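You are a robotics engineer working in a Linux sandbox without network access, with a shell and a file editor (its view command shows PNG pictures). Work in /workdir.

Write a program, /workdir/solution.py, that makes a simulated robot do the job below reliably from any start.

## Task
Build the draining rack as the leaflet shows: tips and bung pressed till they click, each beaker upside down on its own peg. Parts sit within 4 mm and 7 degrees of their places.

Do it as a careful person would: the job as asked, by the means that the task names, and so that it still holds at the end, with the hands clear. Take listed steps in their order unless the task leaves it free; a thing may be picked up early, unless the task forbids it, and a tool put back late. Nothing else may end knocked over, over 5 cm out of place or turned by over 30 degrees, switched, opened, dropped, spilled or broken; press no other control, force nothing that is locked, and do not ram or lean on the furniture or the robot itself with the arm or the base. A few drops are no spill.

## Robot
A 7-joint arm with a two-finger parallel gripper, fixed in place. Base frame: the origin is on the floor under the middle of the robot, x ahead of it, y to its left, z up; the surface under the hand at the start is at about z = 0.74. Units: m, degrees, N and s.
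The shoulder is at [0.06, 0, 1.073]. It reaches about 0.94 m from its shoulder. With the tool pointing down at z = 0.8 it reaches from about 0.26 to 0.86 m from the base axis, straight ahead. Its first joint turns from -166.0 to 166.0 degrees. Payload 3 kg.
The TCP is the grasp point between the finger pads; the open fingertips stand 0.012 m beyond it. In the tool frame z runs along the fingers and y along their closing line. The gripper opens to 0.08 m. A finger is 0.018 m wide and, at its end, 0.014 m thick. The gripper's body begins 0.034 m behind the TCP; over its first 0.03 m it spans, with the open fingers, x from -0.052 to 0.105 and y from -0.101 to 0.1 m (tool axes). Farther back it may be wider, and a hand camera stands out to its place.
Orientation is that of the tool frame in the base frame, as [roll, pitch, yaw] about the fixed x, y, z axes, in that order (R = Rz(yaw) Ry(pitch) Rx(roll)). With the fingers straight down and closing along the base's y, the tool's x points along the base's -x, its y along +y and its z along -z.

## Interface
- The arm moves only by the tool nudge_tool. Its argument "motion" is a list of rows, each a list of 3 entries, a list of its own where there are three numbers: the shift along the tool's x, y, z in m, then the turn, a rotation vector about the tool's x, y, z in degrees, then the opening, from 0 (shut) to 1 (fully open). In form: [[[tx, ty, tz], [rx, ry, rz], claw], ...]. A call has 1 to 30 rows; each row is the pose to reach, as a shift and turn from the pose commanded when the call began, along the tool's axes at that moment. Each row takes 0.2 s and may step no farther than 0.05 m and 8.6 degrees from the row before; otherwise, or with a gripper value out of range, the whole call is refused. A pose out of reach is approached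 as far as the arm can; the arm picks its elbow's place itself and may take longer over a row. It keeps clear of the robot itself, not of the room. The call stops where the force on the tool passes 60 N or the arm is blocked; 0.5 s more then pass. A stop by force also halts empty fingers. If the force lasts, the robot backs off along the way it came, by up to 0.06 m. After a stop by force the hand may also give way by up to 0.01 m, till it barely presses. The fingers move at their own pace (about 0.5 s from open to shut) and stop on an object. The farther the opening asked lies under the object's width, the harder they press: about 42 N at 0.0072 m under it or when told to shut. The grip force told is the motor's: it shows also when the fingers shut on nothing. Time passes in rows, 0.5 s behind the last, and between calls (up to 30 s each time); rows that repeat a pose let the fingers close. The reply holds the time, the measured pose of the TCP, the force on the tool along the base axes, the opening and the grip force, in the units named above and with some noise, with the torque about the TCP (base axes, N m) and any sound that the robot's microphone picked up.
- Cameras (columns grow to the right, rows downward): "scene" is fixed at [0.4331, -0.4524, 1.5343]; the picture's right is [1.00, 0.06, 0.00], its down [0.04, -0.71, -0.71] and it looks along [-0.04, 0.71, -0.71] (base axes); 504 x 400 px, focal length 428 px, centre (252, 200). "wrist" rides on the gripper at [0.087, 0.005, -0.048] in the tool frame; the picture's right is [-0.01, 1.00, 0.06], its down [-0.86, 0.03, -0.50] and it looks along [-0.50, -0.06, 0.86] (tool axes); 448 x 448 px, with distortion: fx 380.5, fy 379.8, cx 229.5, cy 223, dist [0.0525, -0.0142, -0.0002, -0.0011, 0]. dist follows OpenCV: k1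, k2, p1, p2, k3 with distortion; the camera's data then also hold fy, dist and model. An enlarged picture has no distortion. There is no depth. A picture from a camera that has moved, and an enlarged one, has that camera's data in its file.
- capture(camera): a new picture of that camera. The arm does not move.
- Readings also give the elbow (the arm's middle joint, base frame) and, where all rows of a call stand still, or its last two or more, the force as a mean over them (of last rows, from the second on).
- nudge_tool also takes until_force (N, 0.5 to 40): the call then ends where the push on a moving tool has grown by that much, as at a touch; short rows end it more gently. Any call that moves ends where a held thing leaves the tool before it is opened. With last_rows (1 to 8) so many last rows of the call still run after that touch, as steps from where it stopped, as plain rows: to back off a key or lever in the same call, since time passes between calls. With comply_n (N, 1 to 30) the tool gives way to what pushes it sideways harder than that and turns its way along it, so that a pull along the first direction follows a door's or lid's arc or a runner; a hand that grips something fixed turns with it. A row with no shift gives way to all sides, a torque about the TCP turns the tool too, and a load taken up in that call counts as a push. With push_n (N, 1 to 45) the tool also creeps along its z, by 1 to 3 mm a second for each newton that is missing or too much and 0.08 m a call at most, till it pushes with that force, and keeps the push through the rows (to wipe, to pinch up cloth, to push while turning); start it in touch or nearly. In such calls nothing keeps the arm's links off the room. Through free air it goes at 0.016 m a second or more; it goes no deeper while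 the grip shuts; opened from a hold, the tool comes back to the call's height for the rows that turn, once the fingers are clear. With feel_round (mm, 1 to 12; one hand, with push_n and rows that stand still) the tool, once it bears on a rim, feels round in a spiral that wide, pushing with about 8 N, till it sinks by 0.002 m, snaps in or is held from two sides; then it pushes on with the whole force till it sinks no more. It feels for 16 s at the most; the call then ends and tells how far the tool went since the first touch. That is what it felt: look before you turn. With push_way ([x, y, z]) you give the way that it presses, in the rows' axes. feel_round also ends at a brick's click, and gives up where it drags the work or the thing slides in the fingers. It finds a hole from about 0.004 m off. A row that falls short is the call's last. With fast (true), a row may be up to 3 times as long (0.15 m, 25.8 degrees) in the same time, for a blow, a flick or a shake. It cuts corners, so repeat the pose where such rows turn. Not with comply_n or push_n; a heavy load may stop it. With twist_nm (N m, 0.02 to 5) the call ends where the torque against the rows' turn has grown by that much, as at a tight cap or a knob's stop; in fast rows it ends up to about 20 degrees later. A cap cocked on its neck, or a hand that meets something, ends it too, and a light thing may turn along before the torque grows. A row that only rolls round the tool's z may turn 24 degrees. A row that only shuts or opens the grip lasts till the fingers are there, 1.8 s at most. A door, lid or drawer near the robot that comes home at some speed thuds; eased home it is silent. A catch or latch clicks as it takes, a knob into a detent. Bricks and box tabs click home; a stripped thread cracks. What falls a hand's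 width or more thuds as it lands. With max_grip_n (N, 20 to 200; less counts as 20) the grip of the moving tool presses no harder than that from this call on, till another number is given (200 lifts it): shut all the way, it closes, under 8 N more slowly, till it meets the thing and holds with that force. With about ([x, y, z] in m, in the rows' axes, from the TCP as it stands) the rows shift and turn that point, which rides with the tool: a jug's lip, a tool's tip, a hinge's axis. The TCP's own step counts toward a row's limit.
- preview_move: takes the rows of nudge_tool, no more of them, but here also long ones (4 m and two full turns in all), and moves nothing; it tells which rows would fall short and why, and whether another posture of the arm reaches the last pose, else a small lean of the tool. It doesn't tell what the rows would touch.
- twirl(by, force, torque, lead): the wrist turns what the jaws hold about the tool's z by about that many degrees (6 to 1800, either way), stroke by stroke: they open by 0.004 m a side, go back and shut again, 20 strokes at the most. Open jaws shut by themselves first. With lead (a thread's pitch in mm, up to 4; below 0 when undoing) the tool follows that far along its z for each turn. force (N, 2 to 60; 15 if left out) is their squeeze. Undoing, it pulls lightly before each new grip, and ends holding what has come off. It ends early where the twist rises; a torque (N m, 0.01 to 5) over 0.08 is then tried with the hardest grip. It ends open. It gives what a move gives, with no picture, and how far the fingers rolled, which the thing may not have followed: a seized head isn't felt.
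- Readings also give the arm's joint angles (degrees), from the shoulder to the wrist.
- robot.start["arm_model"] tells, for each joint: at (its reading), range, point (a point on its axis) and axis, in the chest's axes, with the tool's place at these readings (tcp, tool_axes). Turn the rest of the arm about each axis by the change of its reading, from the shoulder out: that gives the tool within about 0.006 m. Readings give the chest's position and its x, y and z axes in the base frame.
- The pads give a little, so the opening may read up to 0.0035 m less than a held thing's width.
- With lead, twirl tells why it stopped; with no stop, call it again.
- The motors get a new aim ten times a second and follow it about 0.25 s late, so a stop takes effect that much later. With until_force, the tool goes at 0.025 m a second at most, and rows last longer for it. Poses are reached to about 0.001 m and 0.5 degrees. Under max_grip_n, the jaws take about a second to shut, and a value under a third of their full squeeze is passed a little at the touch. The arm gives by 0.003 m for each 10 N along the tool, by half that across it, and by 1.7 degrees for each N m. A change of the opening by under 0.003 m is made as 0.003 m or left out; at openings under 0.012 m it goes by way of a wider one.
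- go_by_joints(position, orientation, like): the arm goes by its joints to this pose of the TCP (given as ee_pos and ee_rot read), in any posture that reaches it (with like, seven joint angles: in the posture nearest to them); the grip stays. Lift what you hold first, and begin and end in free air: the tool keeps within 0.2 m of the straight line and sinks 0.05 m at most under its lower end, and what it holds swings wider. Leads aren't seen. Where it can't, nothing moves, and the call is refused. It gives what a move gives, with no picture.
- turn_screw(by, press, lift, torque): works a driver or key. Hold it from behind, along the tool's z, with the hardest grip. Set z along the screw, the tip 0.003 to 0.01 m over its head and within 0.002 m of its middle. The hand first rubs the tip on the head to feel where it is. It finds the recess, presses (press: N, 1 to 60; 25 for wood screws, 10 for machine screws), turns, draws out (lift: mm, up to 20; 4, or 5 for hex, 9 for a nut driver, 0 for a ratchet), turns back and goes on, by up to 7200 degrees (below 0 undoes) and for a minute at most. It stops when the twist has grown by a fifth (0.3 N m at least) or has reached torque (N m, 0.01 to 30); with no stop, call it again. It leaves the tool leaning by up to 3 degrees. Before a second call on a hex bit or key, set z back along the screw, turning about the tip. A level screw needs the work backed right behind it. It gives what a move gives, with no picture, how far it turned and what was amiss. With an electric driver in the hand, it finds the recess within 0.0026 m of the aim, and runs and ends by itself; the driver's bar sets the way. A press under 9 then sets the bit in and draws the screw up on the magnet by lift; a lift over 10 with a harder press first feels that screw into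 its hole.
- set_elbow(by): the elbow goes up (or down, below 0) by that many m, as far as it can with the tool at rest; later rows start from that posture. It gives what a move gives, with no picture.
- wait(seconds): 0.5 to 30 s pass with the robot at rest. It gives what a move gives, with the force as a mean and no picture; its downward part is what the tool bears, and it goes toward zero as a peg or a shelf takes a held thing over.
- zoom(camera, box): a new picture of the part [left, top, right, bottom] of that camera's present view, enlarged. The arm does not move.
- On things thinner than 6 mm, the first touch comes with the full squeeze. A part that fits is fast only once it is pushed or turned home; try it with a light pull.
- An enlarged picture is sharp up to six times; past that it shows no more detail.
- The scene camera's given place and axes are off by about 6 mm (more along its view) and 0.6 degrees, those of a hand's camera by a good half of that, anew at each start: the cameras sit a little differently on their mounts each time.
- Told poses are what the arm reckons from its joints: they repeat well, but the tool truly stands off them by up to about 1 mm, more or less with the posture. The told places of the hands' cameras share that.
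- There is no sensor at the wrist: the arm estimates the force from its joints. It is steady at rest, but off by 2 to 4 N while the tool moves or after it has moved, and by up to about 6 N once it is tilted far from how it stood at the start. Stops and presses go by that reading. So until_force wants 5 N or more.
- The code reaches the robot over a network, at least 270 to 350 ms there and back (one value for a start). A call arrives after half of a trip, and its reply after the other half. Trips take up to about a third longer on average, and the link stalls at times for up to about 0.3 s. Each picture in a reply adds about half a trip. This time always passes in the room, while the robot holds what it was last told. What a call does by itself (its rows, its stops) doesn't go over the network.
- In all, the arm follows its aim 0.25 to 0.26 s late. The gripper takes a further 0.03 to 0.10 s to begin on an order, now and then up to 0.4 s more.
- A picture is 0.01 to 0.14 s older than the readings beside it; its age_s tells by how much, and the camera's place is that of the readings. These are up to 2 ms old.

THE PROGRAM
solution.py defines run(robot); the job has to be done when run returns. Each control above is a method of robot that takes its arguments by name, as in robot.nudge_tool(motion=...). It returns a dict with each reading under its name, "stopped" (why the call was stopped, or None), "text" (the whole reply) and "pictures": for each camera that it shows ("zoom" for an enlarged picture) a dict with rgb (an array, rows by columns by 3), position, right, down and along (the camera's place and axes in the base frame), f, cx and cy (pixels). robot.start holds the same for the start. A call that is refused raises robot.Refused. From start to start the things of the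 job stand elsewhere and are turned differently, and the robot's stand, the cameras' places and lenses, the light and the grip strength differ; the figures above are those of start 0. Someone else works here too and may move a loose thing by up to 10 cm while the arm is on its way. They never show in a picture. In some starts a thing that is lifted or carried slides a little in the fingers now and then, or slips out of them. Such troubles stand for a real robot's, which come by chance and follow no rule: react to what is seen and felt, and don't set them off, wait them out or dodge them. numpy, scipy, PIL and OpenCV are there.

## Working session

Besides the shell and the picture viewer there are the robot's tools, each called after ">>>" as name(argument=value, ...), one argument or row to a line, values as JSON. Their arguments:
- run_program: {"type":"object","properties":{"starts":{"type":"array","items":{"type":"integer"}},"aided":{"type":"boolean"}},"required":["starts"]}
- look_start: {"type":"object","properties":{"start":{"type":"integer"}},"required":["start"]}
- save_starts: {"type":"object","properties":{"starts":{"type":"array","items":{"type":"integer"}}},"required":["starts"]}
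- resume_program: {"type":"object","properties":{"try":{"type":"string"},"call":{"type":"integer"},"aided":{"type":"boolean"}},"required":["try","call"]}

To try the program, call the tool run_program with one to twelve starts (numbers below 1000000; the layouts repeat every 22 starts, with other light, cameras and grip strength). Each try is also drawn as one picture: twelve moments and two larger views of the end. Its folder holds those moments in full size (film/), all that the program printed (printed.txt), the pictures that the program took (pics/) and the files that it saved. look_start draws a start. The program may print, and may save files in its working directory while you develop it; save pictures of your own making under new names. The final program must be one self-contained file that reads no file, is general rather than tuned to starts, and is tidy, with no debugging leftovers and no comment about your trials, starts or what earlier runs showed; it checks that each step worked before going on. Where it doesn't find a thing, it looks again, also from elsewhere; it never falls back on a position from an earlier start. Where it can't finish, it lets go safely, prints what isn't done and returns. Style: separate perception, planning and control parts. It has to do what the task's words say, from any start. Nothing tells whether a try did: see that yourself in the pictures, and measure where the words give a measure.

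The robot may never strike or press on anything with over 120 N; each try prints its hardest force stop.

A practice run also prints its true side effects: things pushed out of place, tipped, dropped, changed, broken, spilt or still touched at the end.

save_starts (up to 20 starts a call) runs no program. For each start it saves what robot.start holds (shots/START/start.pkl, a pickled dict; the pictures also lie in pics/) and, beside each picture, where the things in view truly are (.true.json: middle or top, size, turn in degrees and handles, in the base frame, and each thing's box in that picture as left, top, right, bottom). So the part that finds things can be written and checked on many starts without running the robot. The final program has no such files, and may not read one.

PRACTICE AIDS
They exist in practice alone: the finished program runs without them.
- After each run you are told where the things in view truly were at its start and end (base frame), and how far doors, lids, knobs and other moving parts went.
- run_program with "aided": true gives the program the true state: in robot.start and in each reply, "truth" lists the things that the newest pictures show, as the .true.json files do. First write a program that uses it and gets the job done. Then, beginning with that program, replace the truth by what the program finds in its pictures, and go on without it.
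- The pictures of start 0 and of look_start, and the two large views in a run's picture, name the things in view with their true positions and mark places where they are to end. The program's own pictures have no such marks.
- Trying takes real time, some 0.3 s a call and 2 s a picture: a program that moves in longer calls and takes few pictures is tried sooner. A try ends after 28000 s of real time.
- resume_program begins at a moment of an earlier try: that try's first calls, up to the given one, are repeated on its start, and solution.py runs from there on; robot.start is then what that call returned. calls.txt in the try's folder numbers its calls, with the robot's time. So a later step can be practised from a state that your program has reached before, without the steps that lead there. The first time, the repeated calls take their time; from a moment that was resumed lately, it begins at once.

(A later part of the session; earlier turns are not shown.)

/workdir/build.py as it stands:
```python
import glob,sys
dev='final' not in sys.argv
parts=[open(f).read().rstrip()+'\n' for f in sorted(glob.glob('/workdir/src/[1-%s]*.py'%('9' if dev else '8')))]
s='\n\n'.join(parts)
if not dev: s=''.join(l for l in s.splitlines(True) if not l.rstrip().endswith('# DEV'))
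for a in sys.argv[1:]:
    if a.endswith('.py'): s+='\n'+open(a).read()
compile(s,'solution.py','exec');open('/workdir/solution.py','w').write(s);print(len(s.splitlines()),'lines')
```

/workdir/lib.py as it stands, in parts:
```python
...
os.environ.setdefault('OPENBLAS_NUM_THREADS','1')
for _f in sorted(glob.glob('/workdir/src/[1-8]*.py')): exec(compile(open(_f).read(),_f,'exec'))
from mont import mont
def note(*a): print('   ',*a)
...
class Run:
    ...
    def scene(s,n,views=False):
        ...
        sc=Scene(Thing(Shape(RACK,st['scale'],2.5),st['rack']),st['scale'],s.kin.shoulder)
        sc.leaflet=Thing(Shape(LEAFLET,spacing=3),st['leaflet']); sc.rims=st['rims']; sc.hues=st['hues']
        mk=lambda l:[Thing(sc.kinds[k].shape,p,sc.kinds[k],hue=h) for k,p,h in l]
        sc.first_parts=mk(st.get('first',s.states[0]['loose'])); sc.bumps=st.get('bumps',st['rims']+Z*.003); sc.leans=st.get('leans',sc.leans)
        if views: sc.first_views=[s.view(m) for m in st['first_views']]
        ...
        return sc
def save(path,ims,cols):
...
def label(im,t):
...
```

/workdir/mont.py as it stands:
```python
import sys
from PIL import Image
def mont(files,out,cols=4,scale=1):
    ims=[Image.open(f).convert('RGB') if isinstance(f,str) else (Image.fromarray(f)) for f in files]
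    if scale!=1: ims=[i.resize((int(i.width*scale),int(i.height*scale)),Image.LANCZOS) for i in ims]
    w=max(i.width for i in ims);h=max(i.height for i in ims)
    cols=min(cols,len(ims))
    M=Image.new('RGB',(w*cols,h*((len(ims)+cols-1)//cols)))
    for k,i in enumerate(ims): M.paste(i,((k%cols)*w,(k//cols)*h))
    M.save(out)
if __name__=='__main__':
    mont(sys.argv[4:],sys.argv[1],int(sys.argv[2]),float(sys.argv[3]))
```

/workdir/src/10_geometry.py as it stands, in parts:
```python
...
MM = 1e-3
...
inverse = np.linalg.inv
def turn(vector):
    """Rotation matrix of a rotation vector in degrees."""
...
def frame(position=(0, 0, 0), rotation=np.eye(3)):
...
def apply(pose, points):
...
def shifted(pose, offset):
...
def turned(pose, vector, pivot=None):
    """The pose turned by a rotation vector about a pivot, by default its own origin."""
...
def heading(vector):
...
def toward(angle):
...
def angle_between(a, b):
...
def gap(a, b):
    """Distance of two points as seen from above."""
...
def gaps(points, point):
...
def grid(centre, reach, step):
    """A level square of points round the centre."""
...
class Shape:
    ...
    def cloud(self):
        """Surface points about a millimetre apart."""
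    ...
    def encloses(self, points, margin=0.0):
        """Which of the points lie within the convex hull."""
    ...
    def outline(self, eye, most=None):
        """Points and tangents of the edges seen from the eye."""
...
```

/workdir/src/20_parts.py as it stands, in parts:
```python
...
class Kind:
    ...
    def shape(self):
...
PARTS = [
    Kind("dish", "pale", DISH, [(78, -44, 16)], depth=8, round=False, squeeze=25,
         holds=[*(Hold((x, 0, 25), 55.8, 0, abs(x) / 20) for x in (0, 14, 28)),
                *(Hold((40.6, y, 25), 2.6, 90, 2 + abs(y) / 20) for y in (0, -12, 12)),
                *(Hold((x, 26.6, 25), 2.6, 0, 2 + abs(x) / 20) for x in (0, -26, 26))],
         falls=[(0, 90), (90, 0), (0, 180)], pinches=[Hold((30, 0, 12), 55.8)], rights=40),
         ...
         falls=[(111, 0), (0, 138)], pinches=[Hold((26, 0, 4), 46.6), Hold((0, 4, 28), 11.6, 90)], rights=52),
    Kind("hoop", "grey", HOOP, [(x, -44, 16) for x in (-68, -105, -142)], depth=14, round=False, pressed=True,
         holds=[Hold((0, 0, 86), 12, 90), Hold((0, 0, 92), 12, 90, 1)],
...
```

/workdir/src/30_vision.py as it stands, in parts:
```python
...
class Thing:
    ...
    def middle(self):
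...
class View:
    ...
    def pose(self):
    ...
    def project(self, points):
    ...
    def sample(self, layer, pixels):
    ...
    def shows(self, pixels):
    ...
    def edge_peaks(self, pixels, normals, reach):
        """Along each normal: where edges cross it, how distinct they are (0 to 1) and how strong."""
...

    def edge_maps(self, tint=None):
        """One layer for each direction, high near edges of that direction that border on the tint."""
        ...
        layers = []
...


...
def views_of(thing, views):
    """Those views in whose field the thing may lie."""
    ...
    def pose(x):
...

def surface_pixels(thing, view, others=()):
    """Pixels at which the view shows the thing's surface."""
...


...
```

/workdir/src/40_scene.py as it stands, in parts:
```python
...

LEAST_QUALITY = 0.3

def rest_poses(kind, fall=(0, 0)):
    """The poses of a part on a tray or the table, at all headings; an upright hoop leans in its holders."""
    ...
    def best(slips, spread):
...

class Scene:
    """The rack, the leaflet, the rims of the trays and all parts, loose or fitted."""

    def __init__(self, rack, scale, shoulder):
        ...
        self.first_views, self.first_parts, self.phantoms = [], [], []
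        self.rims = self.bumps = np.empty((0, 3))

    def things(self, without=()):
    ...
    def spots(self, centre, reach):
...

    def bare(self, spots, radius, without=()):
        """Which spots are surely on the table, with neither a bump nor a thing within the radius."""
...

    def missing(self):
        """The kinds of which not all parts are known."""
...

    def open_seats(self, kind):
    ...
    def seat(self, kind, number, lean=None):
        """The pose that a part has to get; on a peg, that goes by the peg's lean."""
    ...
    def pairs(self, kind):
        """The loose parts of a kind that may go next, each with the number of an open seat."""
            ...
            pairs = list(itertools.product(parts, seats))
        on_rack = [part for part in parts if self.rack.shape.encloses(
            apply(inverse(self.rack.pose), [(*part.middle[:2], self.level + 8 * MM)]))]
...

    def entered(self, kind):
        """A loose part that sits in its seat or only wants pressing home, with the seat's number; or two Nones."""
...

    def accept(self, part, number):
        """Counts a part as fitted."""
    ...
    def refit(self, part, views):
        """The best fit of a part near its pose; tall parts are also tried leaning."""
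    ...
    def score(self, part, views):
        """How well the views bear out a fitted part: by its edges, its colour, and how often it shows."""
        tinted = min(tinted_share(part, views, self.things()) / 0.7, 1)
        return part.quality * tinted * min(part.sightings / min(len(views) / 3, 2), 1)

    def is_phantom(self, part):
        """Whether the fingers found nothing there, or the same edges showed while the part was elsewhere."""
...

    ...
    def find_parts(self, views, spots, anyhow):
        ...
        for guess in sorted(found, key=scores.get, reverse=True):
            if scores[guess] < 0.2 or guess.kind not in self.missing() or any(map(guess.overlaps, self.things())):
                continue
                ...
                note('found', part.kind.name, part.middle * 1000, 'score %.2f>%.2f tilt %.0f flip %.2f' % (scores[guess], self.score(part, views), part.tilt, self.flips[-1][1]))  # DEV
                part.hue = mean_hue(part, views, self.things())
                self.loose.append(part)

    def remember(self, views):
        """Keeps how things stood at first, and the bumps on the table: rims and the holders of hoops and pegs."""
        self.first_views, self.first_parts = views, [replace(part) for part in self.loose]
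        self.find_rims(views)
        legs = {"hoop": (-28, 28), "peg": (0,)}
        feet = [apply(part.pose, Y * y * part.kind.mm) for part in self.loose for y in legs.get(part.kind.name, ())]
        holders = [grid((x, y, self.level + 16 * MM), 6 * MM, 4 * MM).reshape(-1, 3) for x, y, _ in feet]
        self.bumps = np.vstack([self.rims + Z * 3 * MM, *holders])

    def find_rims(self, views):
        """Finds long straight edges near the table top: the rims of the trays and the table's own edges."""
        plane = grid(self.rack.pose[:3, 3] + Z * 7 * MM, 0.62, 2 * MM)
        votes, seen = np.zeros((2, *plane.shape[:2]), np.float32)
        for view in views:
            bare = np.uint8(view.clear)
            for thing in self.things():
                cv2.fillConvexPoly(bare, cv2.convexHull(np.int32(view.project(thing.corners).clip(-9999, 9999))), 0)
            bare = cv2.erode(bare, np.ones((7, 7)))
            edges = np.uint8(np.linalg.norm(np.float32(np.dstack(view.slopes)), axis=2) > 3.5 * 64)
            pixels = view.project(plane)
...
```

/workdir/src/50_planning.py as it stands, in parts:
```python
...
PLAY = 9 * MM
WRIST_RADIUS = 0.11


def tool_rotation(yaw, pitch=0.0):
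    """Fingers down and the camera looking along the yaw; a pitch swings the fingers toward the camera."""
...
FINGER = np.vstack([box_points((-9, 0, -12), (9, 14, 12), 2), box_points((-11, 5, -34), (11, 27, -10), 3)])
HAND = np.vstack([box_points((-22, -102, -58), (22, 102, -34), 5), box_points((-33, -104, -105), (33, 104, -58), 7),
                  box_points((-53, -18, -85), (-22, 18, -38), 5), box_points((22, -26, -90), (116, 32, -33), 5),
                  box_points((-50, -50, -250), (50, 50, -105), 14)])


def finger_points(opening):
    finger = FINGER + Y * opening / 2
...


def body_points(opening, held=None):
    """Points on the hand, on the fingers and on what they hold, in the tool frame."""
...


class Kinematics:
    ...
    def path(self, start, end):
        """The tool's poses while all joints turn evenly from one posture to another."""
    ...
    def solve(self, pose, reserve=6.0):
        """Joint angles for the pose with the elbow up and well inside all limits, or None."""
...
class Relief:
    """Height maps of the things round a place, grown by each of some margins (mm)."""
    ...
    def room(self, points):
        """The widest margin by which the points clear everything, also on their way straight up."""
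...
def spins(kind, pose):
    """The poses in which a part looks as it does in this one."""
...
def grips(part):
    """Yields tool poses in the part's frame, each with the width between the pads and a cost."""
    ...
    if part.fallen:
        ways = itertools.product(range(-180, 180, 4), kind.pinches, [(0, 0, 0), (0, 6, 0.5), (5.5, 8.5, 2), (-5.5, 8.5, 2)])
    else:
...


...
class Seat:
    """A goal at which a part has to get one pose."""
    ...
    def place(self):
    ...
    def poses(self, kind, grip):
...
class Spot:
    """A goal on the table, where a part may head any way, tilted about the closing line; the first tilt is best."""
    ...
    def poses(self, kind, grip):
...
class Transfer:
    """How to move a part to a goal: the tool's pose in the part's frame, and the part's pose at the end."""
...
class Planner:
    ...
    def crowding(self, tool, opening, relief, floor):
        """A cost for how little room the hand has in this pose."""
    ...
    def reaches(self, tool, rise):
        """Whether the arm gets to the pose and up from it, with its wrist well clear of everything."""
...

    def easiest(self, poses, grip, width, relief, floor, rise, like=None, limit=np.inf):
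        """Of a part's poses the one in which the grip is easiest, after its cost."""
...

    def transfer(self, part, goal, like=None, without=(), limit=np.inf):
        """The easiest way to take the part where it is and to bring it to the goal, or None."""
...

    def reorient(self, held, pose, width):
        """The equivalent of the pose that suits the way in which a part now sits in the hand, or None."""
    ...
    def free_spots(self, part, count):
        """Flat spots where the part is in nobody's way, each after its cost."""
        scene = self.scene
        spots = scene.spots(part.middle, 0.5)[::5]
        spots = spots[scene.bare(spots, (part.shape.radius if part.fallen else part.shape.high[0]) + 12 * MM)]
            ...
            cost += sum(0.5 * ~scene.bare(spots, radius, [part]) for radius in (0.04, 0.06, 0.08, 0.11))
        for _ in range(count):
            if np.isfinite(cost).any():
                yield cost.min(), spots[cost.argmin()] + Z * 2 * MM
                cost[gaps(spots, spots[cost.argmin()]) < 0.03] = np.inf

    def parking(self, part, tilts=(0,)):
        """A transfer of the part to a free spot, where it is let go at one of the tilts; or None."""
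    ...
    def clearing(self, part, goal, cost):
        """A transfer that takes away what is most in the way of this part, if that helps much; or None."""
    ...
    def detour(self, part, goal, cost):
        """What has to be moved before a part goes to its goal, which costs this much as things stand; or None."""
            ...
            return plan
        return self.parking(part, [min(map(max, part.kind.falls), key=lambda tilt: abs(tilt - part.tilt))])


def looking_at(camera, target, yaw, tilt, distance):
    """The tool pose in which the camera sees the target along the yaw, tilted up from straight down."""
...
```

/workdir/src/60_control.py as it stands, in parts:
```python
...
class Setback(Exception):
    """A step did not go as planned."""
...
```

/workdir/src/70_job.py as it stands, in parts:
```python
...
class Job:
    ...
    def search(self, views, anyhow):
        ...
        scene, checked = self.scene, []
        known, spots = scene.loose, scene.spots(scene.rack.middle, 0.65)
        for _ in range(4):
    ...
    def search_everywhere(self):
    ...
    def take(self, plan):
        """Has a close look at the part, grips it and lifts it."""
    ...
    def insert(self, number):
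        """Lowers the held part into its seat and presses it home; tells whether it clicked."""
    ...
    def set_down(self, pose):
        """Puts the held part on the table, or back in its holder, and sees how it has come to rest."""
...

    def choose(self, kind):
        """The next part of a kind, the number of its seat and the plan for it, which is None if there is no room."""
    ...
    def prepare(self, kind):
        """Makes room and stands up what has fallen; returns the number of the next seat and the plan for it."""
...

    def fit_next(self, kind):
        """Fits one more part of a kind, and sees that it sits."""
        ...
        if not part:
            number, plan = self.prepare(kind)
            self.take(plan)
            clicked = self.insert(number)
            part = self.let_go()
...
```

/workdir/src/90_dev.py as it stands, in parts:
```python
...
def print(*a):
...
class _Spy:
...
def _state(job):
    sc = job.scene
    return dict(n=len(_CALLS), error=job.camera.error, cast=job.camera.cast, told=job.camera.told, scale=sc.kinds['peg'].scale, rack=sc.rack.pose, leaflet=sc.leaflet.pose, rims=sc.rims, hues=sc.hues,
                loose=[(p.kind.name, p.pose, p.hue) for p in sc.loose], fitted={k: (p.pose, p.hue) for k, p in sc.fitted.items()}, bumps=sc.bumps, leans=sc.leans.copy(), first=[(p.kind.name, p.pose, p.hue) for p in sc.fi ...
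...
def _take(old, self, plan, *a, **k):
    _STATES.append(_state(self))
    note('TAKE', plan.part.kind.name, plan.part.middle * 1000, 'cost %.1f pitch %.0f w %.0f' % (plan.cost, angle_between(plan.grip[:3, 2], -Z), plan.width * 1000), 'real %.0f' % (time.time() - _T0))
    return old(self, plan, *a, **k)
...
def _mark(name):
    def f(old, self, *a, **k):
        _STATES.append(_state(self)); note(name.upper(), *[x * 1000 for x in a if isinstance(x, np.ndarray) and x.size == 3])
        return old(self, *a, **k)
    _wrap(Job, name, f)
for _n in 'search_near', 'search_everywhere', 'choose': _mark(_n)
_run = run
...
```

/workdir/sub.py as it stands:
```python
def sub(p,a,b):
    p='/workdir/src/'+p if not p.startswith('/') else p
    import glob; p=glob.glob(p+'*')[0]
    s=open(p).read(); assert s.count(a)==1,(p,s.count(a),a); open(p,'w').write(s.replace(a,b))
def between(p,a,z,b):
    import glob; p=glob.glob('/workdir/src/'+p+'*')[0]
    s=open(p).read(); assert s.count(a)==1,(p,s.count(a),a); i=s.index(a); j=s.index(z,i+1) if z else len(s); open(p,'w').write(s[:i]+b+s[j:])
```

```bash
cd /workdir && cat > /tmp/e4.py <<'EOF'
import sys; sys.path.insert(0,'/workdir')
from sub import *
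sub('30','def surface_pixels(','''def own_edges(thing, views, others=()):
    """The share of the outline on edges; rare directions count more, and lines that run on past the thing less."""
    total = weight = 0.0
    for view in views_of(thing, views):
        _, pixels, normals, _ = outline(thing.shape, view, inverse(view.pose) @ thing.pose, others)
        if len(pixels) >= 5:
            tangents = normals[:, ::-1] * (1, -1)
            past = tangents * (np.ptp(pixels @ tangents.T, axis=0)[:, None] + 6)
            runs_on = np.maximum(*(view.edge_near(pixels + side * past, normals, 2.5) for side in (1, -1)))
            usual = normals.T @ normals / len(normals) + 0.1 * np.eye(2)
            rarity = np.einsum("ij,jk,ik->i", normals, inverse(usual), normals) ** 2
            total += rarity @ (view.edge_near(pixels, normals, 0.8) * (1 - 0.7 * runs_on))
            weight += rarity.sum()
    return total / max(weight, 1)


def surface_pixels(''')
sub('30','    def edge_maps(self','''    def edge_near(self, pixels, normals, width):
        places, distinct, _ = self.edge_peaks(pixels, normals, 4)
        return (distinct * np.exp(-0.5 * (places / width) ** 2)).max(axis=1)

    def edge_maps(self''')
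sub('40','return part.quality * tinted * min(','return own_edges(part, views, self.things()) * tinted * min(')
sub('40','LEAST_QUALITY = 0.3','LEAST_QUALITY, LEAST_SCORE = 0.3, 0.24')
between('40','''            if scores[guess] < 0.2 or''','''                part.hue =''','''            if scores[guess] < 0.17 or guess.kind not in self.missing() or any(map(guess.overlaps, self.things())):
                continue
            part = self.right_way_round(self.refit(guess, views), views)
            if self.score(part, views) > LEAST_SCORE and not self.is_phantom(part):
                note('found', part.kind.name, part.middle * 1000, 'score %.2f>%.2f tilt %.0f flip %.2f' % (scores[guess], self.score(part, views), part.tilt, self.flip))  # DEV
''')
sub('40','    def is_phantom(self','''    def right_way_round(self, part, views):
        """The part as fitted, or turned end for end if it can rest like that and accounts for more edges so."""
        self.flip = 0  # DEV
        if not part.fallen and (0, 180) not in part.kind.falls:
            return part
        flipped = self.refit(replace(part, pose=turned(part.pose, 180 * part.pose[:3, 1], part.middle)), views)
        self.flip = flipped.evidence / max(part.evidence, 1e-6)  # DEV
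        return flipped if flipped.evidence > part.evidence * (1 + 0.05 * part.pose[2, 2]) else part

    def is_phantom(self''')
EOF
python3 /tmp/e4.py && python3 build.py && cat > t_fall.py <<'EOF'
from lib import *
import lib
lib.note=lambda *a:None
r=Run(sys.argv[1]); rng=np.random.default_rng(int(sys.argv[2]))
def desc(p):
    if not p: return '   -   '
    a,b=p.part.pose@p.grip,p.end@p.grip
    sl=lambda t:np.degrees(np.arctan2(t[2,0],-t[2,2]))
    return '%4.1f(%d>%d t%d)'%(p.cost,sl(a),sl(b),angle_between(p.end[:3,2],Z))
for name in sys.argv[3:]:
    sts=[s for s in r.states if sum(k[0]==name for k in s['fitted'])<len([k for k in PARTS if k.name==name][0].seats)]
    for fall in [k for k in PARTS if k.name==name][0].falls:
      out=[];t=time.time()
      for trial in range(4):
        sc=r.scene(sts[-1-trial%len([k for k in PARTS if k.name==name][0].seats)]['n']); kind=sc.kinds[name]; pl=Planner(r.kin,r.camera,sc)
        part=[p for p in sc.loose if p.kind is kind][0]; sc.loose.remove(part)
        sp=sc.spots((part.middle+sc.rack.middle)/2,.2); sp=sp[sc.bare(sp,kind.shape.radius*.8+.008)]
        rp=rest_poses(kind,fall); part.pose=shifted(rp[rng.integers(len(rp))],sp[rng.integers(len(sp))]-Z*.002); sc.loose.append(part)
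        direct=min((p for n in sc.open_seats(kind) if (p:=pl.transfer(part,Seat(sc.seat(kind,n))))),key=lambda p:p.cost,default=None)
        det=pl.detour(part,None,direct.cost if direct else np.inf)
        out.append(desc(direct)+'/'+desc(det))
      print(name,fall,'%.0fs'%((time.time()-t)/4),*out,sep=' | ',flush=True)
EOF
(timeout 550 python3 t_fall.py 013_start3 0 dish bung grate hoop pot > /tmp/a.txt 2>&1 & timeout 550 python3 t_fall.py 013_start1 0 insert peg tip beaker > /tmp/b.txt 2>&1; wait; cat /tmp/a.txt /tmp/b.txt)
```

```text
2035 lines
dish | (0, 90) | 22s |    -   /12.7(21>-28 t39) |    -   /14.0(54>4 t40) |    -   /10.1(46>-17 t26) |    -   /12.6(18>-32 t39)
dish | (90, 0) | 1s |    -   /   -    |    -   /   -    |    -   /   -    |    -   /   -   
dish | (0, 180) | 2s |    -   /   -    |    -   /   -    |    -   /   -    |    -   /   -   
bung | (0, 90) | 9s |    -   /15.3(42>42 t90) |    -   / 9.5(-2>-2 t90) |    -   /16.6(42>42 t90) |    -   / 4.0(2>2 t90)
bung | (0, 180) | 34s |    -   / 3.8(4>4 t180) |    -   /18.0(48>-18 t114) |    -   / 3.2(4>4 t180) |    -   /20.0(48>-18 t114)
grate | (111, 0) | 4s |    -   /10.9(-1>-1 t110) |    -   /   -    |    -   /   -    |    -   /20.2(46>-12 t51)
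grate | (0, 138) | 12s |    -   / 4.3(-22>-22 t138) |    -   /24.5(62>-24 t51) |    -   / 6.3(5>5 t138) |    -   / 8.5(17>17 t138)
hoop | (0, 88) | 1s |    -   / 5.2(0>0 t88) |    -   /   -    |    -   / 5.4(0>0 t88) |    -   / 7.6(0>0 t88)
pot | (0, 90) | 27s |    -   / 4.1(2>2 t90) | 15.2(-26>64 t0)/14.5(-13>60 t15) |    -   / 7.3(2>2 t90) | 13.6(42>-47 t0)/12.2(38>-36 t15)
insert | (0, 99.6) | 2s |    -   /   -    |    -   /13.7(-3>76 t19) |    -   /19.4(-3>76 t19) | 22.7(27>-71 t0)/13.7(23>-56 t19)
peg | (0, 92.3) | 2s | 10.1(36>-55 t0)/   -    |    -   /   -    | 14.6(36>-55 t0)/   -    | 17.9(-16>75 t0)/   -   
tip | (0, 90) | 6s | 13.2(-13>75 t0)/11.9(-13>40 t36) |    -   /10.2(2>2 t90) |    -   /   -    |    -   / 5.2(2>2 t90)
tip | (0, 180) | 17s |    -   /15.8(44>-22 t113) |    -   /14.5(-16>50 t114) |    -   /18.1(-16>49 t114) |    -   /15.4(48>-17 t114)
beaker | (0, 93.5) | 27s | 10.7(41>-52 t0)/10.3(-17>60 t15) |    -   / 5.2(6>6 t93) | 11.9(33>-60 t0)/11.3(-9>68 t15) |    -   / 5.4(6>6 t93)
beaker | (0, 180) | 55s |    -   / 9.5(-15>49 t114) |    -   / 9.5(-24>53 t102) |    -   / 9.2(-16>50 t114) |    -   / 9.3(-32>46 t101)
```

```bash
cd /workdir && cat > t_map.py <<'EOF'
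from lib import *
import lib
lib.note=lambda *a:None
ims=[]
for d in sys.argv[1:]:
    r=Run(d); sc=r.scene(0); V=[r.view(n) for n in r.shots if n<=r.states[0]['n']][1:15]
    f=heading(sc.rack.middle-sc.shoulder); F=frame(sc.rack.pose[:3,3],turn(Z*(f-90)))
    g=grid(np.zeros(3),.7,.002)[170:-150]; pl=apply(F,g); im=np.zeros(pl.shape,np.uint8);best=np.full(pl.shape[:2],1e9)
    for v in V:
        uv=v.project(pl);dd=gaps(pl,v.pose[:3,3])+1e10*~v.shows(uv);k=dd<best
        im[k]=cv2.remap(v.rgb,uv.astype('f'),None,cv2.INTER_LINEAR)[k];best[k]=dd[k]
    b=sc.bare(pl.reshape(-1,3),.03).reshape(pl.shape[:2]); im[b]=im[b]*(.7,1,.7)
    im[cKDTree(sc.bumps[:,:2]).query(pl[...,:2])[0]<.0015]=(255,0,0)
    ims.append(label(im[::-1],d))
save('/tmp/s.png',ims,2)
EOF
python3 t_map.py 013_start1 013_start2 013_start3 012_start4 013_start5 013_start7
```

```text
(no output)
```

View /tmp/s.png

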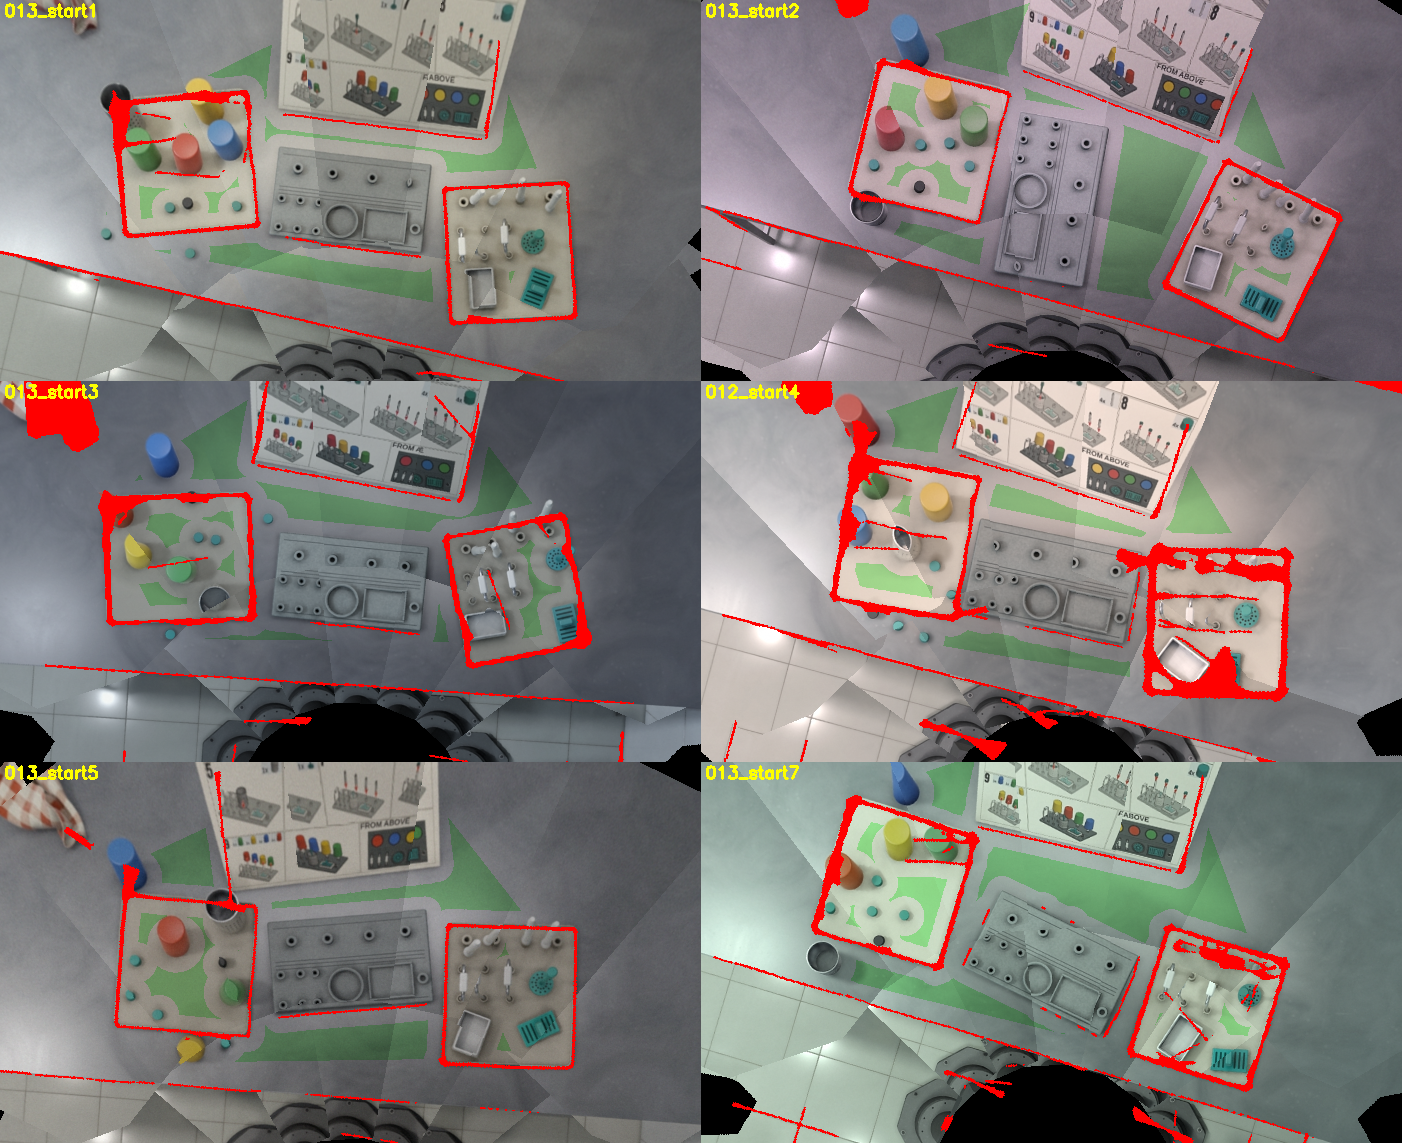

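```bash
cd /workdir && cat shots/*/pics/*.true.json | grep -o '"name": "[^"]*"' | sort | uniq -c; cat > /tmp/e5.py <<'EOF'
import sys; sys.path.insert(0,'/workdir')
from sub import *
between('40','    def bare(','    def missing(','''    def elbow_room(self, spots, without=()):
        """How far each spot is from the nearest bump or thing."""
        taken = np.vstack([self.bumps, *(apply(thing.pose, thing.shape.cloud[::20]) for thing in self.things(without))])
        return cKDTree(taken[:, :2]).query(spots[:, :2])[0]

''')
sub('40','self.rims = self.bumps = np.empty((0, 3))','self.table = self.bumps = np.empty((0, 3))')
between('40','    def remember(',None,'''    def remember(self, views):
        """Keeps how things stood at first, the bumps on the table (rims, holders of hoops and pegs) and its flat spots."""
        self.first_views, self.first_parts = views, [replace(part) for part in self.loose]
        plane = grid(self.rack.pose[:3, 3] + Z * 7 * MM, 0.74, 2 * MM)
        edges, seen = ground_edges(plane, views, self.things())
        legs = {"hoop": (-28, 28), "peg": (0,)}
        feet = [apply(part.pose, Y * y * part.kind.mm) for part in self.loose for y in legs.get(part.kind.name, ())]
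        holders = [grid((x, y, self.level + 16 * MM), 6 * MM, 4 * MM).reshape(-1, 3) for x, y, _ in feet]
        self.bumps = np.vstack([plane[long_lines(edges, seen)] + Z * 3 * MM, *holders])

        spots = plane[::5, ::5].reshape(-1, 3) - Z * 7 * MM
        plain = (cv2.blur(edges, (71, 71)) < 0.01) & (cv2.blur(seen, (71, 71)) > 0.9)
        corners = np.vstack([thing.corners[:, :2] for thing in self.things()])
        middles = np.array([part.middle[:2] for part in (self.rack, *self.loose)])
        row = np.linalg.svd(middles - middles.mean(axis=0))[2][0]
        beyond = [middles.mean(axis=0) + 0.9 * side * row for side in (1, -1)]
        among, beside = (Delaunay(np.vstack([corners, *more])).find_simplex(spots[:, :2]) >= 0 for more in ([], beyond))
        self.table = spots[(among | (beside & plain.ravel())) & (gaps(spots, self.shoulder) > 0.3)]
''')
sub('40','class Scene:','''def ground_edges(plane, views, things):
    """Which points of a level grid show an edge that is not one of the things', and which are seen at all."""
    votes, seen = np.zeros((2, *plane.shape[:2]), np.float32)
    for view in views:
        bare = np.uint8(view.clear)
        for thing in things:
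            cv2.fillConvexPoly(bare, cv2.convexHull(np.int32(view.project(thing.corners).clip(-9999, 9999))), 0)
        bare = cv2.erode(bare, np.ones((7, 7)))
        edges = np.uint8(np.linalg.norm(np.float32(np.dstack(view.slopes)), axis=2) > 3.5 * 64)
        pixels = view.project(plane)
        votes += view.sample(cv2.morphologyEx(edges, cv2.MORPH_CLOSE, np.ones((3, 3))) & bare, pixels)
        seen += view.sample(bare, pixels)
    return np.float32(votes > 0.6 * seen), np.float32(seen > 0)


def long_lines(edges, seen):
    """The cells on long straight edges: the rims of the trays and the table's own edges."""
    lines = np.zeros(edges.shape, np.uint8)
    for angle in range(0, 180, 2):
        end = np.rint(32 * toward(angle)[:2]).astype(int)
        line = cv2.line(np.zeros((65, 65), np.uint8), 32 - end, 32 + end, 1)
        for_it, in_all = (cv2.filter2D(layer, -1, line / line.sum()) for layer in (edges, seen))
        lines |= cv2.dilate(np.uint8((for_it > 0.93 * in_all) & (in_all > 0.55)), line)
    inset = cv2.GaussianBlur(np.float32(lines), (0, 0), 2.0)
    return (inset > 0.3) & (inset > 0.93 * cv2.dilate(inset, np.ones((3, 3))))


class Scene:''')
between('50','''        spots = scene.spots(part.middle, 0.5)[::5]''','''        for _ in range(count):''','''        spots, room = scene.table, scene.elbow_room(scene.table, [part] * part.fallen)
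        cost = gaps(spots, part.middle) + 10 * np.maximum(gaps(spots, scene.shoulder) - 0.74, 0)
        cost[room < (part.shape.radius if part.fallen else part.shape.high[0]) + 12 * MM] = np.inf
        for other in scene.things([part, scene.rack, scene.leaflet]):
            wanted = 0.15 if part.fallen or other.shape.high[2] < part.shape.high[2] - 0.025 else 0.11
            cost += 20 * np.maximum(wanted - gaps(spots, other.middle), 0)
        if part.fallen:
            cost += 15 * np.maximum(0.13 - room, 0)
''')
sub('50','''                cost[gaps(spots, spots[cost.argmin()]) < 0.03] = np.inf''','''                cost[gaps(spots, spots[cost.argmin()]) < (0.1 if part.fallen else 0.03)] = np.inf''')
sub('50','''        ways = itertools.product(range(-180, 180, 4), kind.pinches, [(0, 0, 0), (0, 6, 0.5), (5.5, 8.5, 2), (-5.5, 8.5, 2)])''','''        ways = itertools.product(range(-180, 180, 4), kind.pinches, PAD_PLACES)''')
sub('50','WRIST_RADIUS = 0.11\n','''WRIST_RADIUS = 0.11
PAD_PLACES = [(0, 0, 0), (0, 6, 0.5), (4, 7, 1.5), (-4, 7, 1.5), (6.3, 9.3, 4), (-6.3, 9.3, 4)]  # tool x, z and cost
''')
sub('20','for x in (-68, -105, -142)], depth=14','for x in (-142, -105, -68)], depth=14')
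sub('90',"rims=sc.rims","table=sc.table")
sub('/workdir/lib.py',"sc.rims=st['rims']; ","sc.table=st.get('table'); ")
sub('/workdir/lib.py',"st.get('bumps',st['rims']+Z*.003)","st.get('bumps')")
sub('/workdir/t_fall.py',"def desc(p)","s0=r.scene(0); s0.remember([r.view(n) for n in r.shots if n<=r.states[0]['n']][1:15])\ndef desc(p)")
sub('/workdir/t_fall.py',"sp=sc.spots((part.middle+sc.rack.middle)/2,.2); sp=sp[sc.bare(sp,kind.shape.radius*.8+.008)]","sc.table,sc.bumps=s0.table,s0.bumps; sp=sc.table[gaps(sc.table,(part.middle+sc.rack.middle)/2)<.2]; sp=sp[sc.elbow_room(sp)>kind.shape.radius*.8+.008]")
sub('70','scene.spots(scene.rack.middle, 0.65)','scene.spots(scene.rack.middle, 0.75 if anyhow else 0.65)')
EOF
python3 /tmp/e5.py && python3 build.py && (timeout 570 python3 t_fall.py 013_start3 0 hoop bung grate dish pot > /tmp/a.txt 2>&1 & timeout 570 python3 t_fall.py 013_start1 0 hoop insert peg tip beaker > /tmp/b.txt 2>&1; wait; cat /tmp/a.txt /tmp/b.txt)
```

```text
     52 "name": "blue beaker"
     52 "name": "chopstick pot"
    208 "name": "cup peg"
     52 "name": "dish grate"
     52 "name": "green beaker"
    156 "name": "plate hoop"
     52 "name": "pot insert"
     52 "name": "rack base"
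     52 "name": "red beaker"
     52 "name": "sponge dish"
     52 "name": "yellow beaker"
2048 lines
Traceback (most recent call last):
  File "/workdir/t_fall.py", line 5, in <module>
    s0=r.scene(0); s0.remember([r.view(n) for n in r.shots if n<=r.states[0]['n']][1:15])
                   ~~~~~~~~~~~^^^^^^^^^^^^^^^^^^^^^^^^^^^^^^^^^^^^^^^^^^^^^^^^^^^^^^^^^^^
  File "/workdir/src/40_scene.py", line 312, in remember
    self.table = spots[(among | (beside & plain.ravel())) & (gaps(spots, self.shoulder) > 0.3)]
                                 ~~~~~~~^~~~~~~~~~~~~~~
ValueError: operands could not be broadcast together with shapes (22201,) (549081,) 
Traceback (most recent call last):
  File "/workdir/t_fall.py", line 5, in <module>
    s0=r.scene(0); s0.remember([r.view(n) for n in r.shots if n<=r.states[0]['n']][1:15])
                   ~~~~~~~~~~~^^^^^^^^^^^^^^^^^^^^^^^^^^^^^^^^^^^^^^^^^^^^^^^^^^^^^^^^^^^
  File "/workdir/src/40_scene.py", line 312, in remember
    self.table = spots[(among | (beside & plain.ravel())) & (gaps(spots, self.shoulder) > 0.3)]
                                 ~~~~~~~^~~~~~~~~~~~~~~
ValueError: operands could not be broadcast together with shapes (22201,) (549081,) 
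```

```bash
cd /workdir && sed -i 's/plain.ravel()/plain[::5, ::5].ravel()/' src/40_scene.py && python3 build.py && (timeout 570 python3 t_fall.py 013_start3 0 hoop bung grate dish pot > /tmp/a.txt 2>&1 & timeout 570 python3 t_fall.py 013_start1 0 hoop insert peg tip beaker > /tmp/b.txt 2>&1; wait; cat /tmp/a.txt /tmp/b.txt)
```

```text
2048 lines
hoop | (0, 88) | 1s |    -   /   -    |    -   / 6.5(4>4 t88) |    -   /   -    |    -   /   -   
bung | (0, 90) | 43s |    -   / 8.1(-2>-2 t90) |    -   /   -    |    -   / 3.2(-5>-5 t90) |    -   / 8.9(-2>-2 t90)
bung | (0, 180) | 69s |    -   /15.0(48>-18 t114) |    -   /16.8(48>-18 t114) |    -   /14.7(48>-17 t114) |    -   /17.6(-20>45 t114)
grate | (111, 0) | 4s |    -   / 9.3(0>-1 t110) |    -   /   -    |    -   /   -    |    -   /22.7(5>64 t52)
grate | (0, 138) | 8s |    -   / 5.5(6>6 t138) |    -   / 5.4(-6>-6 t138) |    -   / 5.3(22>22 t138) |    -   / 3.9(-17>-17 t138)
dish | (0, 90) | 13s |    -   /11.9(13>-36 t40) |    -   / 9.3(-10>53 t26) |    -   / 9.3(58>-18 t13) |    -   / 9.4(26>-24 t39)
dish | (90, 0) | 1s |    -   /   -    |    -   /   -    |    -   /   -    |    -   /   -   
hoop | (0, 88) | 1s | 22.5(-15>71 t0)/   -    |    -   / 6.7(4>4 t88) |    -   / 7.2(3>3 t88) |    -   / 6.5(0>0 t88)
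insert | (0, 99.6) | 4s |    -   /25.1(11>-68 t19) |    -   /   -    | 18.2(35>-63 t0)/10.7(27>-52 t19) |    -   /12.7(16>16 t99)
peg | (0, 92.3) | 4s |    -   / 4.0(3>3 t92) |    -   /12.1(-8>-8 t92) |    -   / 7.9(0>0 t92) | 15.8(44>-47 t0)/   -   
tip | (0, 90) | 9s |    -   /   -    |    -   / 7.2(2>2 t90) |    -   /10.3(-13>40 t36) |    -   /   -   
tip | (0, 180) | 42s |    -   /16.3(48>-18 t114) |    -   /15.7(-16>50 t114) |    -   /16.1(48>-18 t114) |    -   /15.5(-16>50 t114)
beaker | (0, 93.5) | 58s | 17.9(-17>75 t0)/14.1(-9>68 t15) | 10.4(41>-52 t0)/10.8(41>-36 t15) |  9.7(45>-48 t0)/10.0(45>-37 t10) |    -   / 4.0(1>1 t93)
```

```bash
cd /workdir && cat > t_rng.py <<'EOF'
from lib import *
import lib
lib.note=lambda *a:None
for d in sys.argv[1:]:
  r=Run(d)
  s0=r.scene(0); s0.remember([r.view(n) for n in r.shots if n<=r.states[0]['n']][1:15])
  for name in ('hoop','peg','bung'):
    K=[k for k in PARTS if k.name==name][0]
    sts=[s for s in r.states if sum(k[0]==name for k in s['fitted'])==0]
    sc=r.scene(sts[-1]['n']); sc.table,sc.bumps=s0.table,s0.bumps; kind=sc.kinds[name]; pl=Planner(r.kin,r.camera,sc)
    for n in range(len(K.seats)):
        seat=sc.seat(kind,n); rel=Relief(sc.things(),0,seat[:3,3]); h=kind.pinches[0 if name!='bung' else 2]; row=''
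        for pitch in range(-75,76,5):
            g=frame(np.array(h.at)*kind.mm,tool_rotation(h.yaw,pitch)); c=k=b=0
            for p in spins(kind,seat):
                t=p@g; ok=pl.crowding(t,h.width*kind.mm+PLAY,rel,sc.level)<np.inf
                c+=ok; k+=ok and r.kin.solve(t) is not None; b+=ok and pl.reaches(t,.1)
            row+='#' if b else 'w' if k else 'k' if c else '.'
            if pitch in(-50,-5,0,45): row+=' '
        print(d,name,n,row)
        part=[p for p in sc.loose if p.kind is kind][0]; part.pose=seat; sc.accept(part,n)
EOF
python3 t_rng.py 013_start1 013_start3 013_start7 013_start2
```

```text
013_start1 hoop 0 ...... kk####### # ######### ######
013_start1 hoop 1 ...... ..####### # ######### ######
013_start1 hoop 2 ...... ...###### # ######### ######
013_start1 peg 0 ..kk## ######### # ######### ####kk
013_start1 peg 1 ....## ######### # ######### ######
013_start1 peg 2 ....## ######### # ######### ######
013_start1 peg 3 ..#### ######### # ######### ######
013_start1 bung 0 ...... ......### # ######### ......
013_start3 hoop 0 ...... ..####### # ######### ######
013_start3 hoop 1 ...... ..####### # ######### ######
013_start3 hoop 2 ...... ...###### # ######### ######
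013_start3 peg 0 ...### ######### # ######### ######
013_start3 peg 1 ...### ######### # ######### ######
013_start3 peg 2 ...### ######### # ######### ######
013_start3 peg 3 ....## ######### # ######### ######
013_start3 bung 0 ...... ....##### # ######### ......
013_start7 hoop 0 ....kk kk####### # ######### ######
013_start7 hoop 1 ...... ..####### # ######### ######
013_start7 hoop 2 ...... ...###### # ######### ######
013_start7 peg 0 ..#### ######### # ######### ######
013_start7 peg 1 ..#### ######### # ######### ######
013_start7 peg 2 ..#### ######### # ######### ######
013_start7 peg 3 ..#### ######### # ######### ######
013_start7 bung 0 ...... ...#####k k k######## ......
013_start2 hoop 0 ...... .kkk##### # #####kkkk w#kkkk
013_start2 hoop 1 ...... .kkkkk### # ###kkkkkk wkkkkk
013_start2 hoop 2 ...... ..kkkk### # ###kkkkkw #kkkkk
013_start2 peg 0 ..#### ######### # ######### ######
013_start2 peg 1 ..#### ######### # ######### ######
013_start2 peg 2 ..#### ######### # ######### ######
013_start2 peg 3 ..#### ######### # ######### ######
013_start2 bung 0 ...... ...kkk### k ######### ####..
```

```bash
cd /workdir && cat > /tmp/e6.py <<'EOF'
import sys; sys.path.insert(0,'/workdir')
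from sub import *
between('50','    def easiest(','    def reorient(','''    def strains(self, tools, width, floor, like=None):
        """Costs for how far tool poses slant and are turned; infinite where the hand would meet the floor."""
        if like is None:
            like = tool_rotation(heading(tools[0, :3, 3] - self.kinematics.shoulder) + 45)
        slants, turns = (np.degrees(np.arccos(np.clip(cosines, -1, 1))) for cosines in
                         (-tools[:, 2, 2], ((tools[:, :3, :3] * like[:3, :3]).sum(axis=(1, 2)) - 1) / 2))
        fingers, hand = ((tools[:, 2, :3] @ corners.T).min(axis=1) + tools[:, 2, 3]
                         for corners in (finger_points(width + PLAY, FINGER_CORNERS), HAND_CORNERS))
        possible = (slants < 78) & (np.abs(tools[:, 2, 1]) < 0.35) & (fingers > floor + 1.5 * MM) \\
            & (hand > self.scene.level + 3 * MM)
        return np.where(possible, (slants / 30) ** 2 + turns / 300, np.inf)

    def easiest(self, poses, grip, width, relief, floor, rise, like=None, limit=np.inf):
        """Of a part's poses the one in which the grip is easiest, after its cost."""
        tools = poses @ grip
        options = [(cost + self.crowding(tools[k], width + PLAY, relief, floor), k)
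                   for k, cost in enumerate(self.strains(tools, width, floor, like)) if cost < limit]
        return next(((cost, poses[k]) for cost, k in sorted(options) if cost < limit and self.reaches(tools[k], rise)),
                    (np.inf, None))

    def transfer(self, part, goal, like=None, without=(), limit=np.inf):
        """The easiest way to take the part where it is and to bring it to the goal, or None."""
        others = self.scene.things([part, *without])
        here, there = Relief(others + [part] * part.fallen, 0, part.middle), Relief(others, 0, goal.place)
        starts, floor = spins(part.kind, part.pose), part.corners[:, 2].min()
        options, best = [], None
        for grip, width, cost in grips(part):
            least = cost + self.strains(starts @ grip, width, floor, like).min()
            options += [(least + extra + self.strains(ends @ grip, width, goal.floor).min(), cost + extra, grip, width, ends)
                        for extra, ends in (goal.poses(part.kind, grip) if least < limit else ())]
        for least, cost, grip, width, ends in sorted(options, key=lambda option: option[0]):
            if least >= limit:
                break
            taking, start = self.easiest(starts, grip, width, here, floor, 0.13, like, limit - cost)
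            setting, end = self.easiest(ends, grip, width, there, goal.floor, 0.1, None, limit - cost - min(taking, 1e9)) \\
                if taking < np.inf else (np.inf, None)
            if setting < np.inf:
                limit, spin = cost + taking + setting, inverse(part.pose) @ start
                best = Transfer(part, goal, spin @ grip, width, end @ inverse(spin), limit)
        return best

''')
sub('50','''            setting, end = self.easiest(ends, grip, width, there, goal.floor, 0.1, None, limit - cost - min(taking, 1e9)) \\
                if taking < np.inf else (np.inf, None)
            if setting < np.inf:''','''            if start is None:
                continue
            setting, end = self.easiest(ends, grip, width, there, goal.place[2], 0.1, None, limit - cost - taking)
            if end is not None:''')
sub('50','''            options += [(least + extra + self.strains(ends @ grip, width, goal.floor).min(), cost + extra, grip, width, ends)
                        for extra, ends in (goal.poses(part.kind, grip) if least < limit else ())]
''','''            for extra, ends in goal.poses(part.kind, grip) if least < limit else ():
                strain = self.strains(ends @ grip, width, goal.place[2]).min()
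                options.append((least + extra + strain, cost + extra, grip, width, ends))
''')
between('50','def finger_points','def body_points','''def finger_points(opening, finger=FINGER):
    finger = finger + Y * opening / 2
    return np.vstack([finger, finger * (1, -1, 1)])


''')
sub('50','''(50, 50, -105), 14)])
''','''(50, 50, -105), 14)])
FINGER_CORNERS, HAND_CORNERS = (points[ConvexHull(points).vertices] for points in (FINGER, HAND))
''')
between('50','''        return self.parking(part, [min(map(max''','def looking_at','''        as_it_lies = [min(map(max, part.kind.falls), key=lambda tilt: abs(tilt - part.tilt))]
        spots = [Spot(spot, as_it_lies) for _, spot in self.free_spots(part, 1) if gap(spot, part.middle) > 0.03]
        return spots and (self.transfer(part, spots[0]) or self.clearing(part, spots[0], np.inf))


''')
between('40','''        on_rack = [part for part in parts if''','''    def entered(''','''        return [(part, number) for part, number in pairs if number == seats[0] or self.astray(part)]

    def astray(self, part):
        """Whether a loose part has fallen over or is on the rack."""
        foot = apply(inverse(self.rack.pose), [(*part.middle[:2], self.level + 8 * MM)])
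        return part.fallen or bool(self.rack.shape.encloses(foot)[0])

''')
between('70','    def choose(','    def fit_next(','''    def choose(self, pairs):
        """Of parts with seat numbers the easiest, with the plan for it, which is None if there is no room."""
        best = (*pairs[0], None)
        for part, number in pairs:
            limit = best[2].cost - 0.3 if best[2] else np.inf
            if plan := self.planner.transfer(part, Seat(self.scene.seat(part.kind, number)), limit=limit):
                best = part, number, plan
        return best

    def next_move(self, kind, detours):
        """The next transfer for a kind of part, those astray first; with the seat's number unless it is a detour."""
        scene = self.scene
        if kind in scene.missing():
            self.search_everywhere()
        if kind in scene.missing():
            raise Setback(f"a {kind.name} is nowhere to be seen")
        for astray in True, False:
            if pairs := [pair for pair in scene.pairs(kind) if scene.astray(pair[0]) == astray]:
                part, number, plan = self.choose(pairs)
                goal, cost = Seat(scene.seat(kind, number)), plan.cost if plan else np.inf
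                if detour := detours and self.planner.detour(part, goal, cost):
                    return detour, None
                if plan:
                    return plan, number
        scene.loose.remove(part)
        self.lost.append(part)
        raise Setback(f"there is no room to grip the {kind.name}")

    def fetch(self, kind):
        """Makes room, stands up what has fallen and takes the next part; returns the number of its seat."""
        for moves in itertools.count():
            plan, number = self.next_move(kind, detours=moves < 5)
            self.take(plan)
            if number is not None:
                return number
            self.set_down(self.plan.end)

''')
sub('70','''            number, plan = self.prepare(kind)
            self.take(plan)
''','''            number = self.fetch(kind)
''')
sub('90',"'choose'","'next_move'")
sub('90',"note(name.upper(), *[x * 1000 for x in a if isinstance(x, np.ndarray) and x.size == 3])","name == 'next_move' or note(name.upper(), *[x * 1000 for x in a if isinstance(x, np.ndarray) and x.size == 3])")
sub('90',"note('TAKE', plan.part.kind.name, plan.part.middle * 1000,","note('TAKE', plan.part.kind.name, plan.part.middle * 1000, type(plan.goal).__name__, 'tilt %.0f>%.0f' % (plan.part.tilt, angle_between(plan.end[:3, 2], Z)),")
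EOF
python3 /tmp/e6.py && python3 build.py && (timeout 570 python3 t_fall.py 013_start3 0 hoop bung grate dish pot > /tmp/a.txt 2>&1 & timeout 570 python3 t_fall.py 013_start1 0 hoop insert peg tip beaker > /tmp/b.txt 2>&1; wait; cat /tmp/a.txt /tmp/b.txt)
```

```text
2071 lines
hoop | (0, 88) | 0s |    -   /   -    |    -   / 6.5(4>4 t88) |    -   /   -    |    -   /   -   
bung | (0, 90) | 4s |    -   / 8.1(-2>-2 t90) |    -   / 0.4(0>0 t0) |    -   / 3.2(-5>-5 t90) |    -   / 8.9(-2>-2 t90)
bung | (0, 180) | 6s |    -   /15.0(48>-18 t114) |    -   /16.8(48>-18 t114) |    -   /14.7(48>-17 t114) |    -   /17.6(-20>45 t114)
grate | (111, 0) | 3s |    -   / 9.3(0>-1 t110) |    -   /   -    |    -   /   -    |    -   /22.7(5>64 t52)
grate | (0, 138) | 3s |    -   / 5.5(6>6 t138) |    -   / 5.4(-6>-6 t138) |    -   / 5.3(22>22 t138) |    -   / 3.9(-17>-17 t138)
dish | (0, 90) | 3s |    -   /11.9(13>-36 t40) |    -   / 9.3(-10>53 t26) |    -   / 9.3(58>-18 t13) |    -   / 9.4(26>-24 t39)
dish | (90, 0) | 1s |    -   /   -    |    -   /   -    |    -   /   -    |    -   /   -   
dish | (0, 180) | 2s |    -   /   -    |    -   / 4.1(0>0 t180) |    -   /   -    |    -   / 3.0(0>0 t180)
pot | (0, 90) | 9s |    -   / 3.9(2>2 t90) | 17.1(-18>72 t0)/14.9(-5>68 t15) |    -   / 3.9(2>2 t90) | 14.3(42>-47 t0)/11.2(-5>68 t15)
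pot | (0, 180) | 26s |    -   / 9.1(-31>46 t101) |    -   / 8.8(-32>46 t101) |    -   / 8.8(-32>46 t101) |    -   / 8.8(-32>46 t101)
hoop | (0, 88) | 0s | 22.5(-15>71 t0)/   -    |    -   / 6.7(4>4 t88) |    -   / 7.2(3>3 t88) |    -   / 6.5(0>0 t88)
insert | (0, 99.6) | 2s |    -   /25.1(11>-68 t19) |    -   /   -    | 18.2(35>-63 t0)/10.7(27>-52 t19) |    -   /12.7(16>16 t99)
peg | (0, 92.3) | 1s |    -   / 4.0(3>3 t92) |    -   /12.1(-8>-8 t92) |    -   / 7.9(0>0 t92) | 15.8(44>-47 t0)/   -   
tip | (0, 90) | 2s |    -   /   -    |    -   / 7.2(2>2 t90) |    -   /10.3(-13>40 t36) |    -   /   -   
tip | (0, 180) | 3s |    -   /16.3(48>-18 t114) |    -   /15.7(-16>50 t114) |    -   /16.1(48>-18 t114) |    -   /15.5(-16>50 t114)
beaker | (0, 93.5) | 10s | 17.9(-17>75 t0)/14.1(-9>68 t15) | 10.4(41>-52 t0)/10.8(41>-36 t15) |  9.7(45>-48 t0)/10.0(45>-37 t10) |    -   / 4.0(1>1 t93)
beaker | (0, 180) | 21s |    -   / 9.9(-12>54 t114) |    -   / 8.9(-31>46 t101) |    -   / 9.2(-27>50 t102) |    -   / 8.9(-31>46 t101)
```

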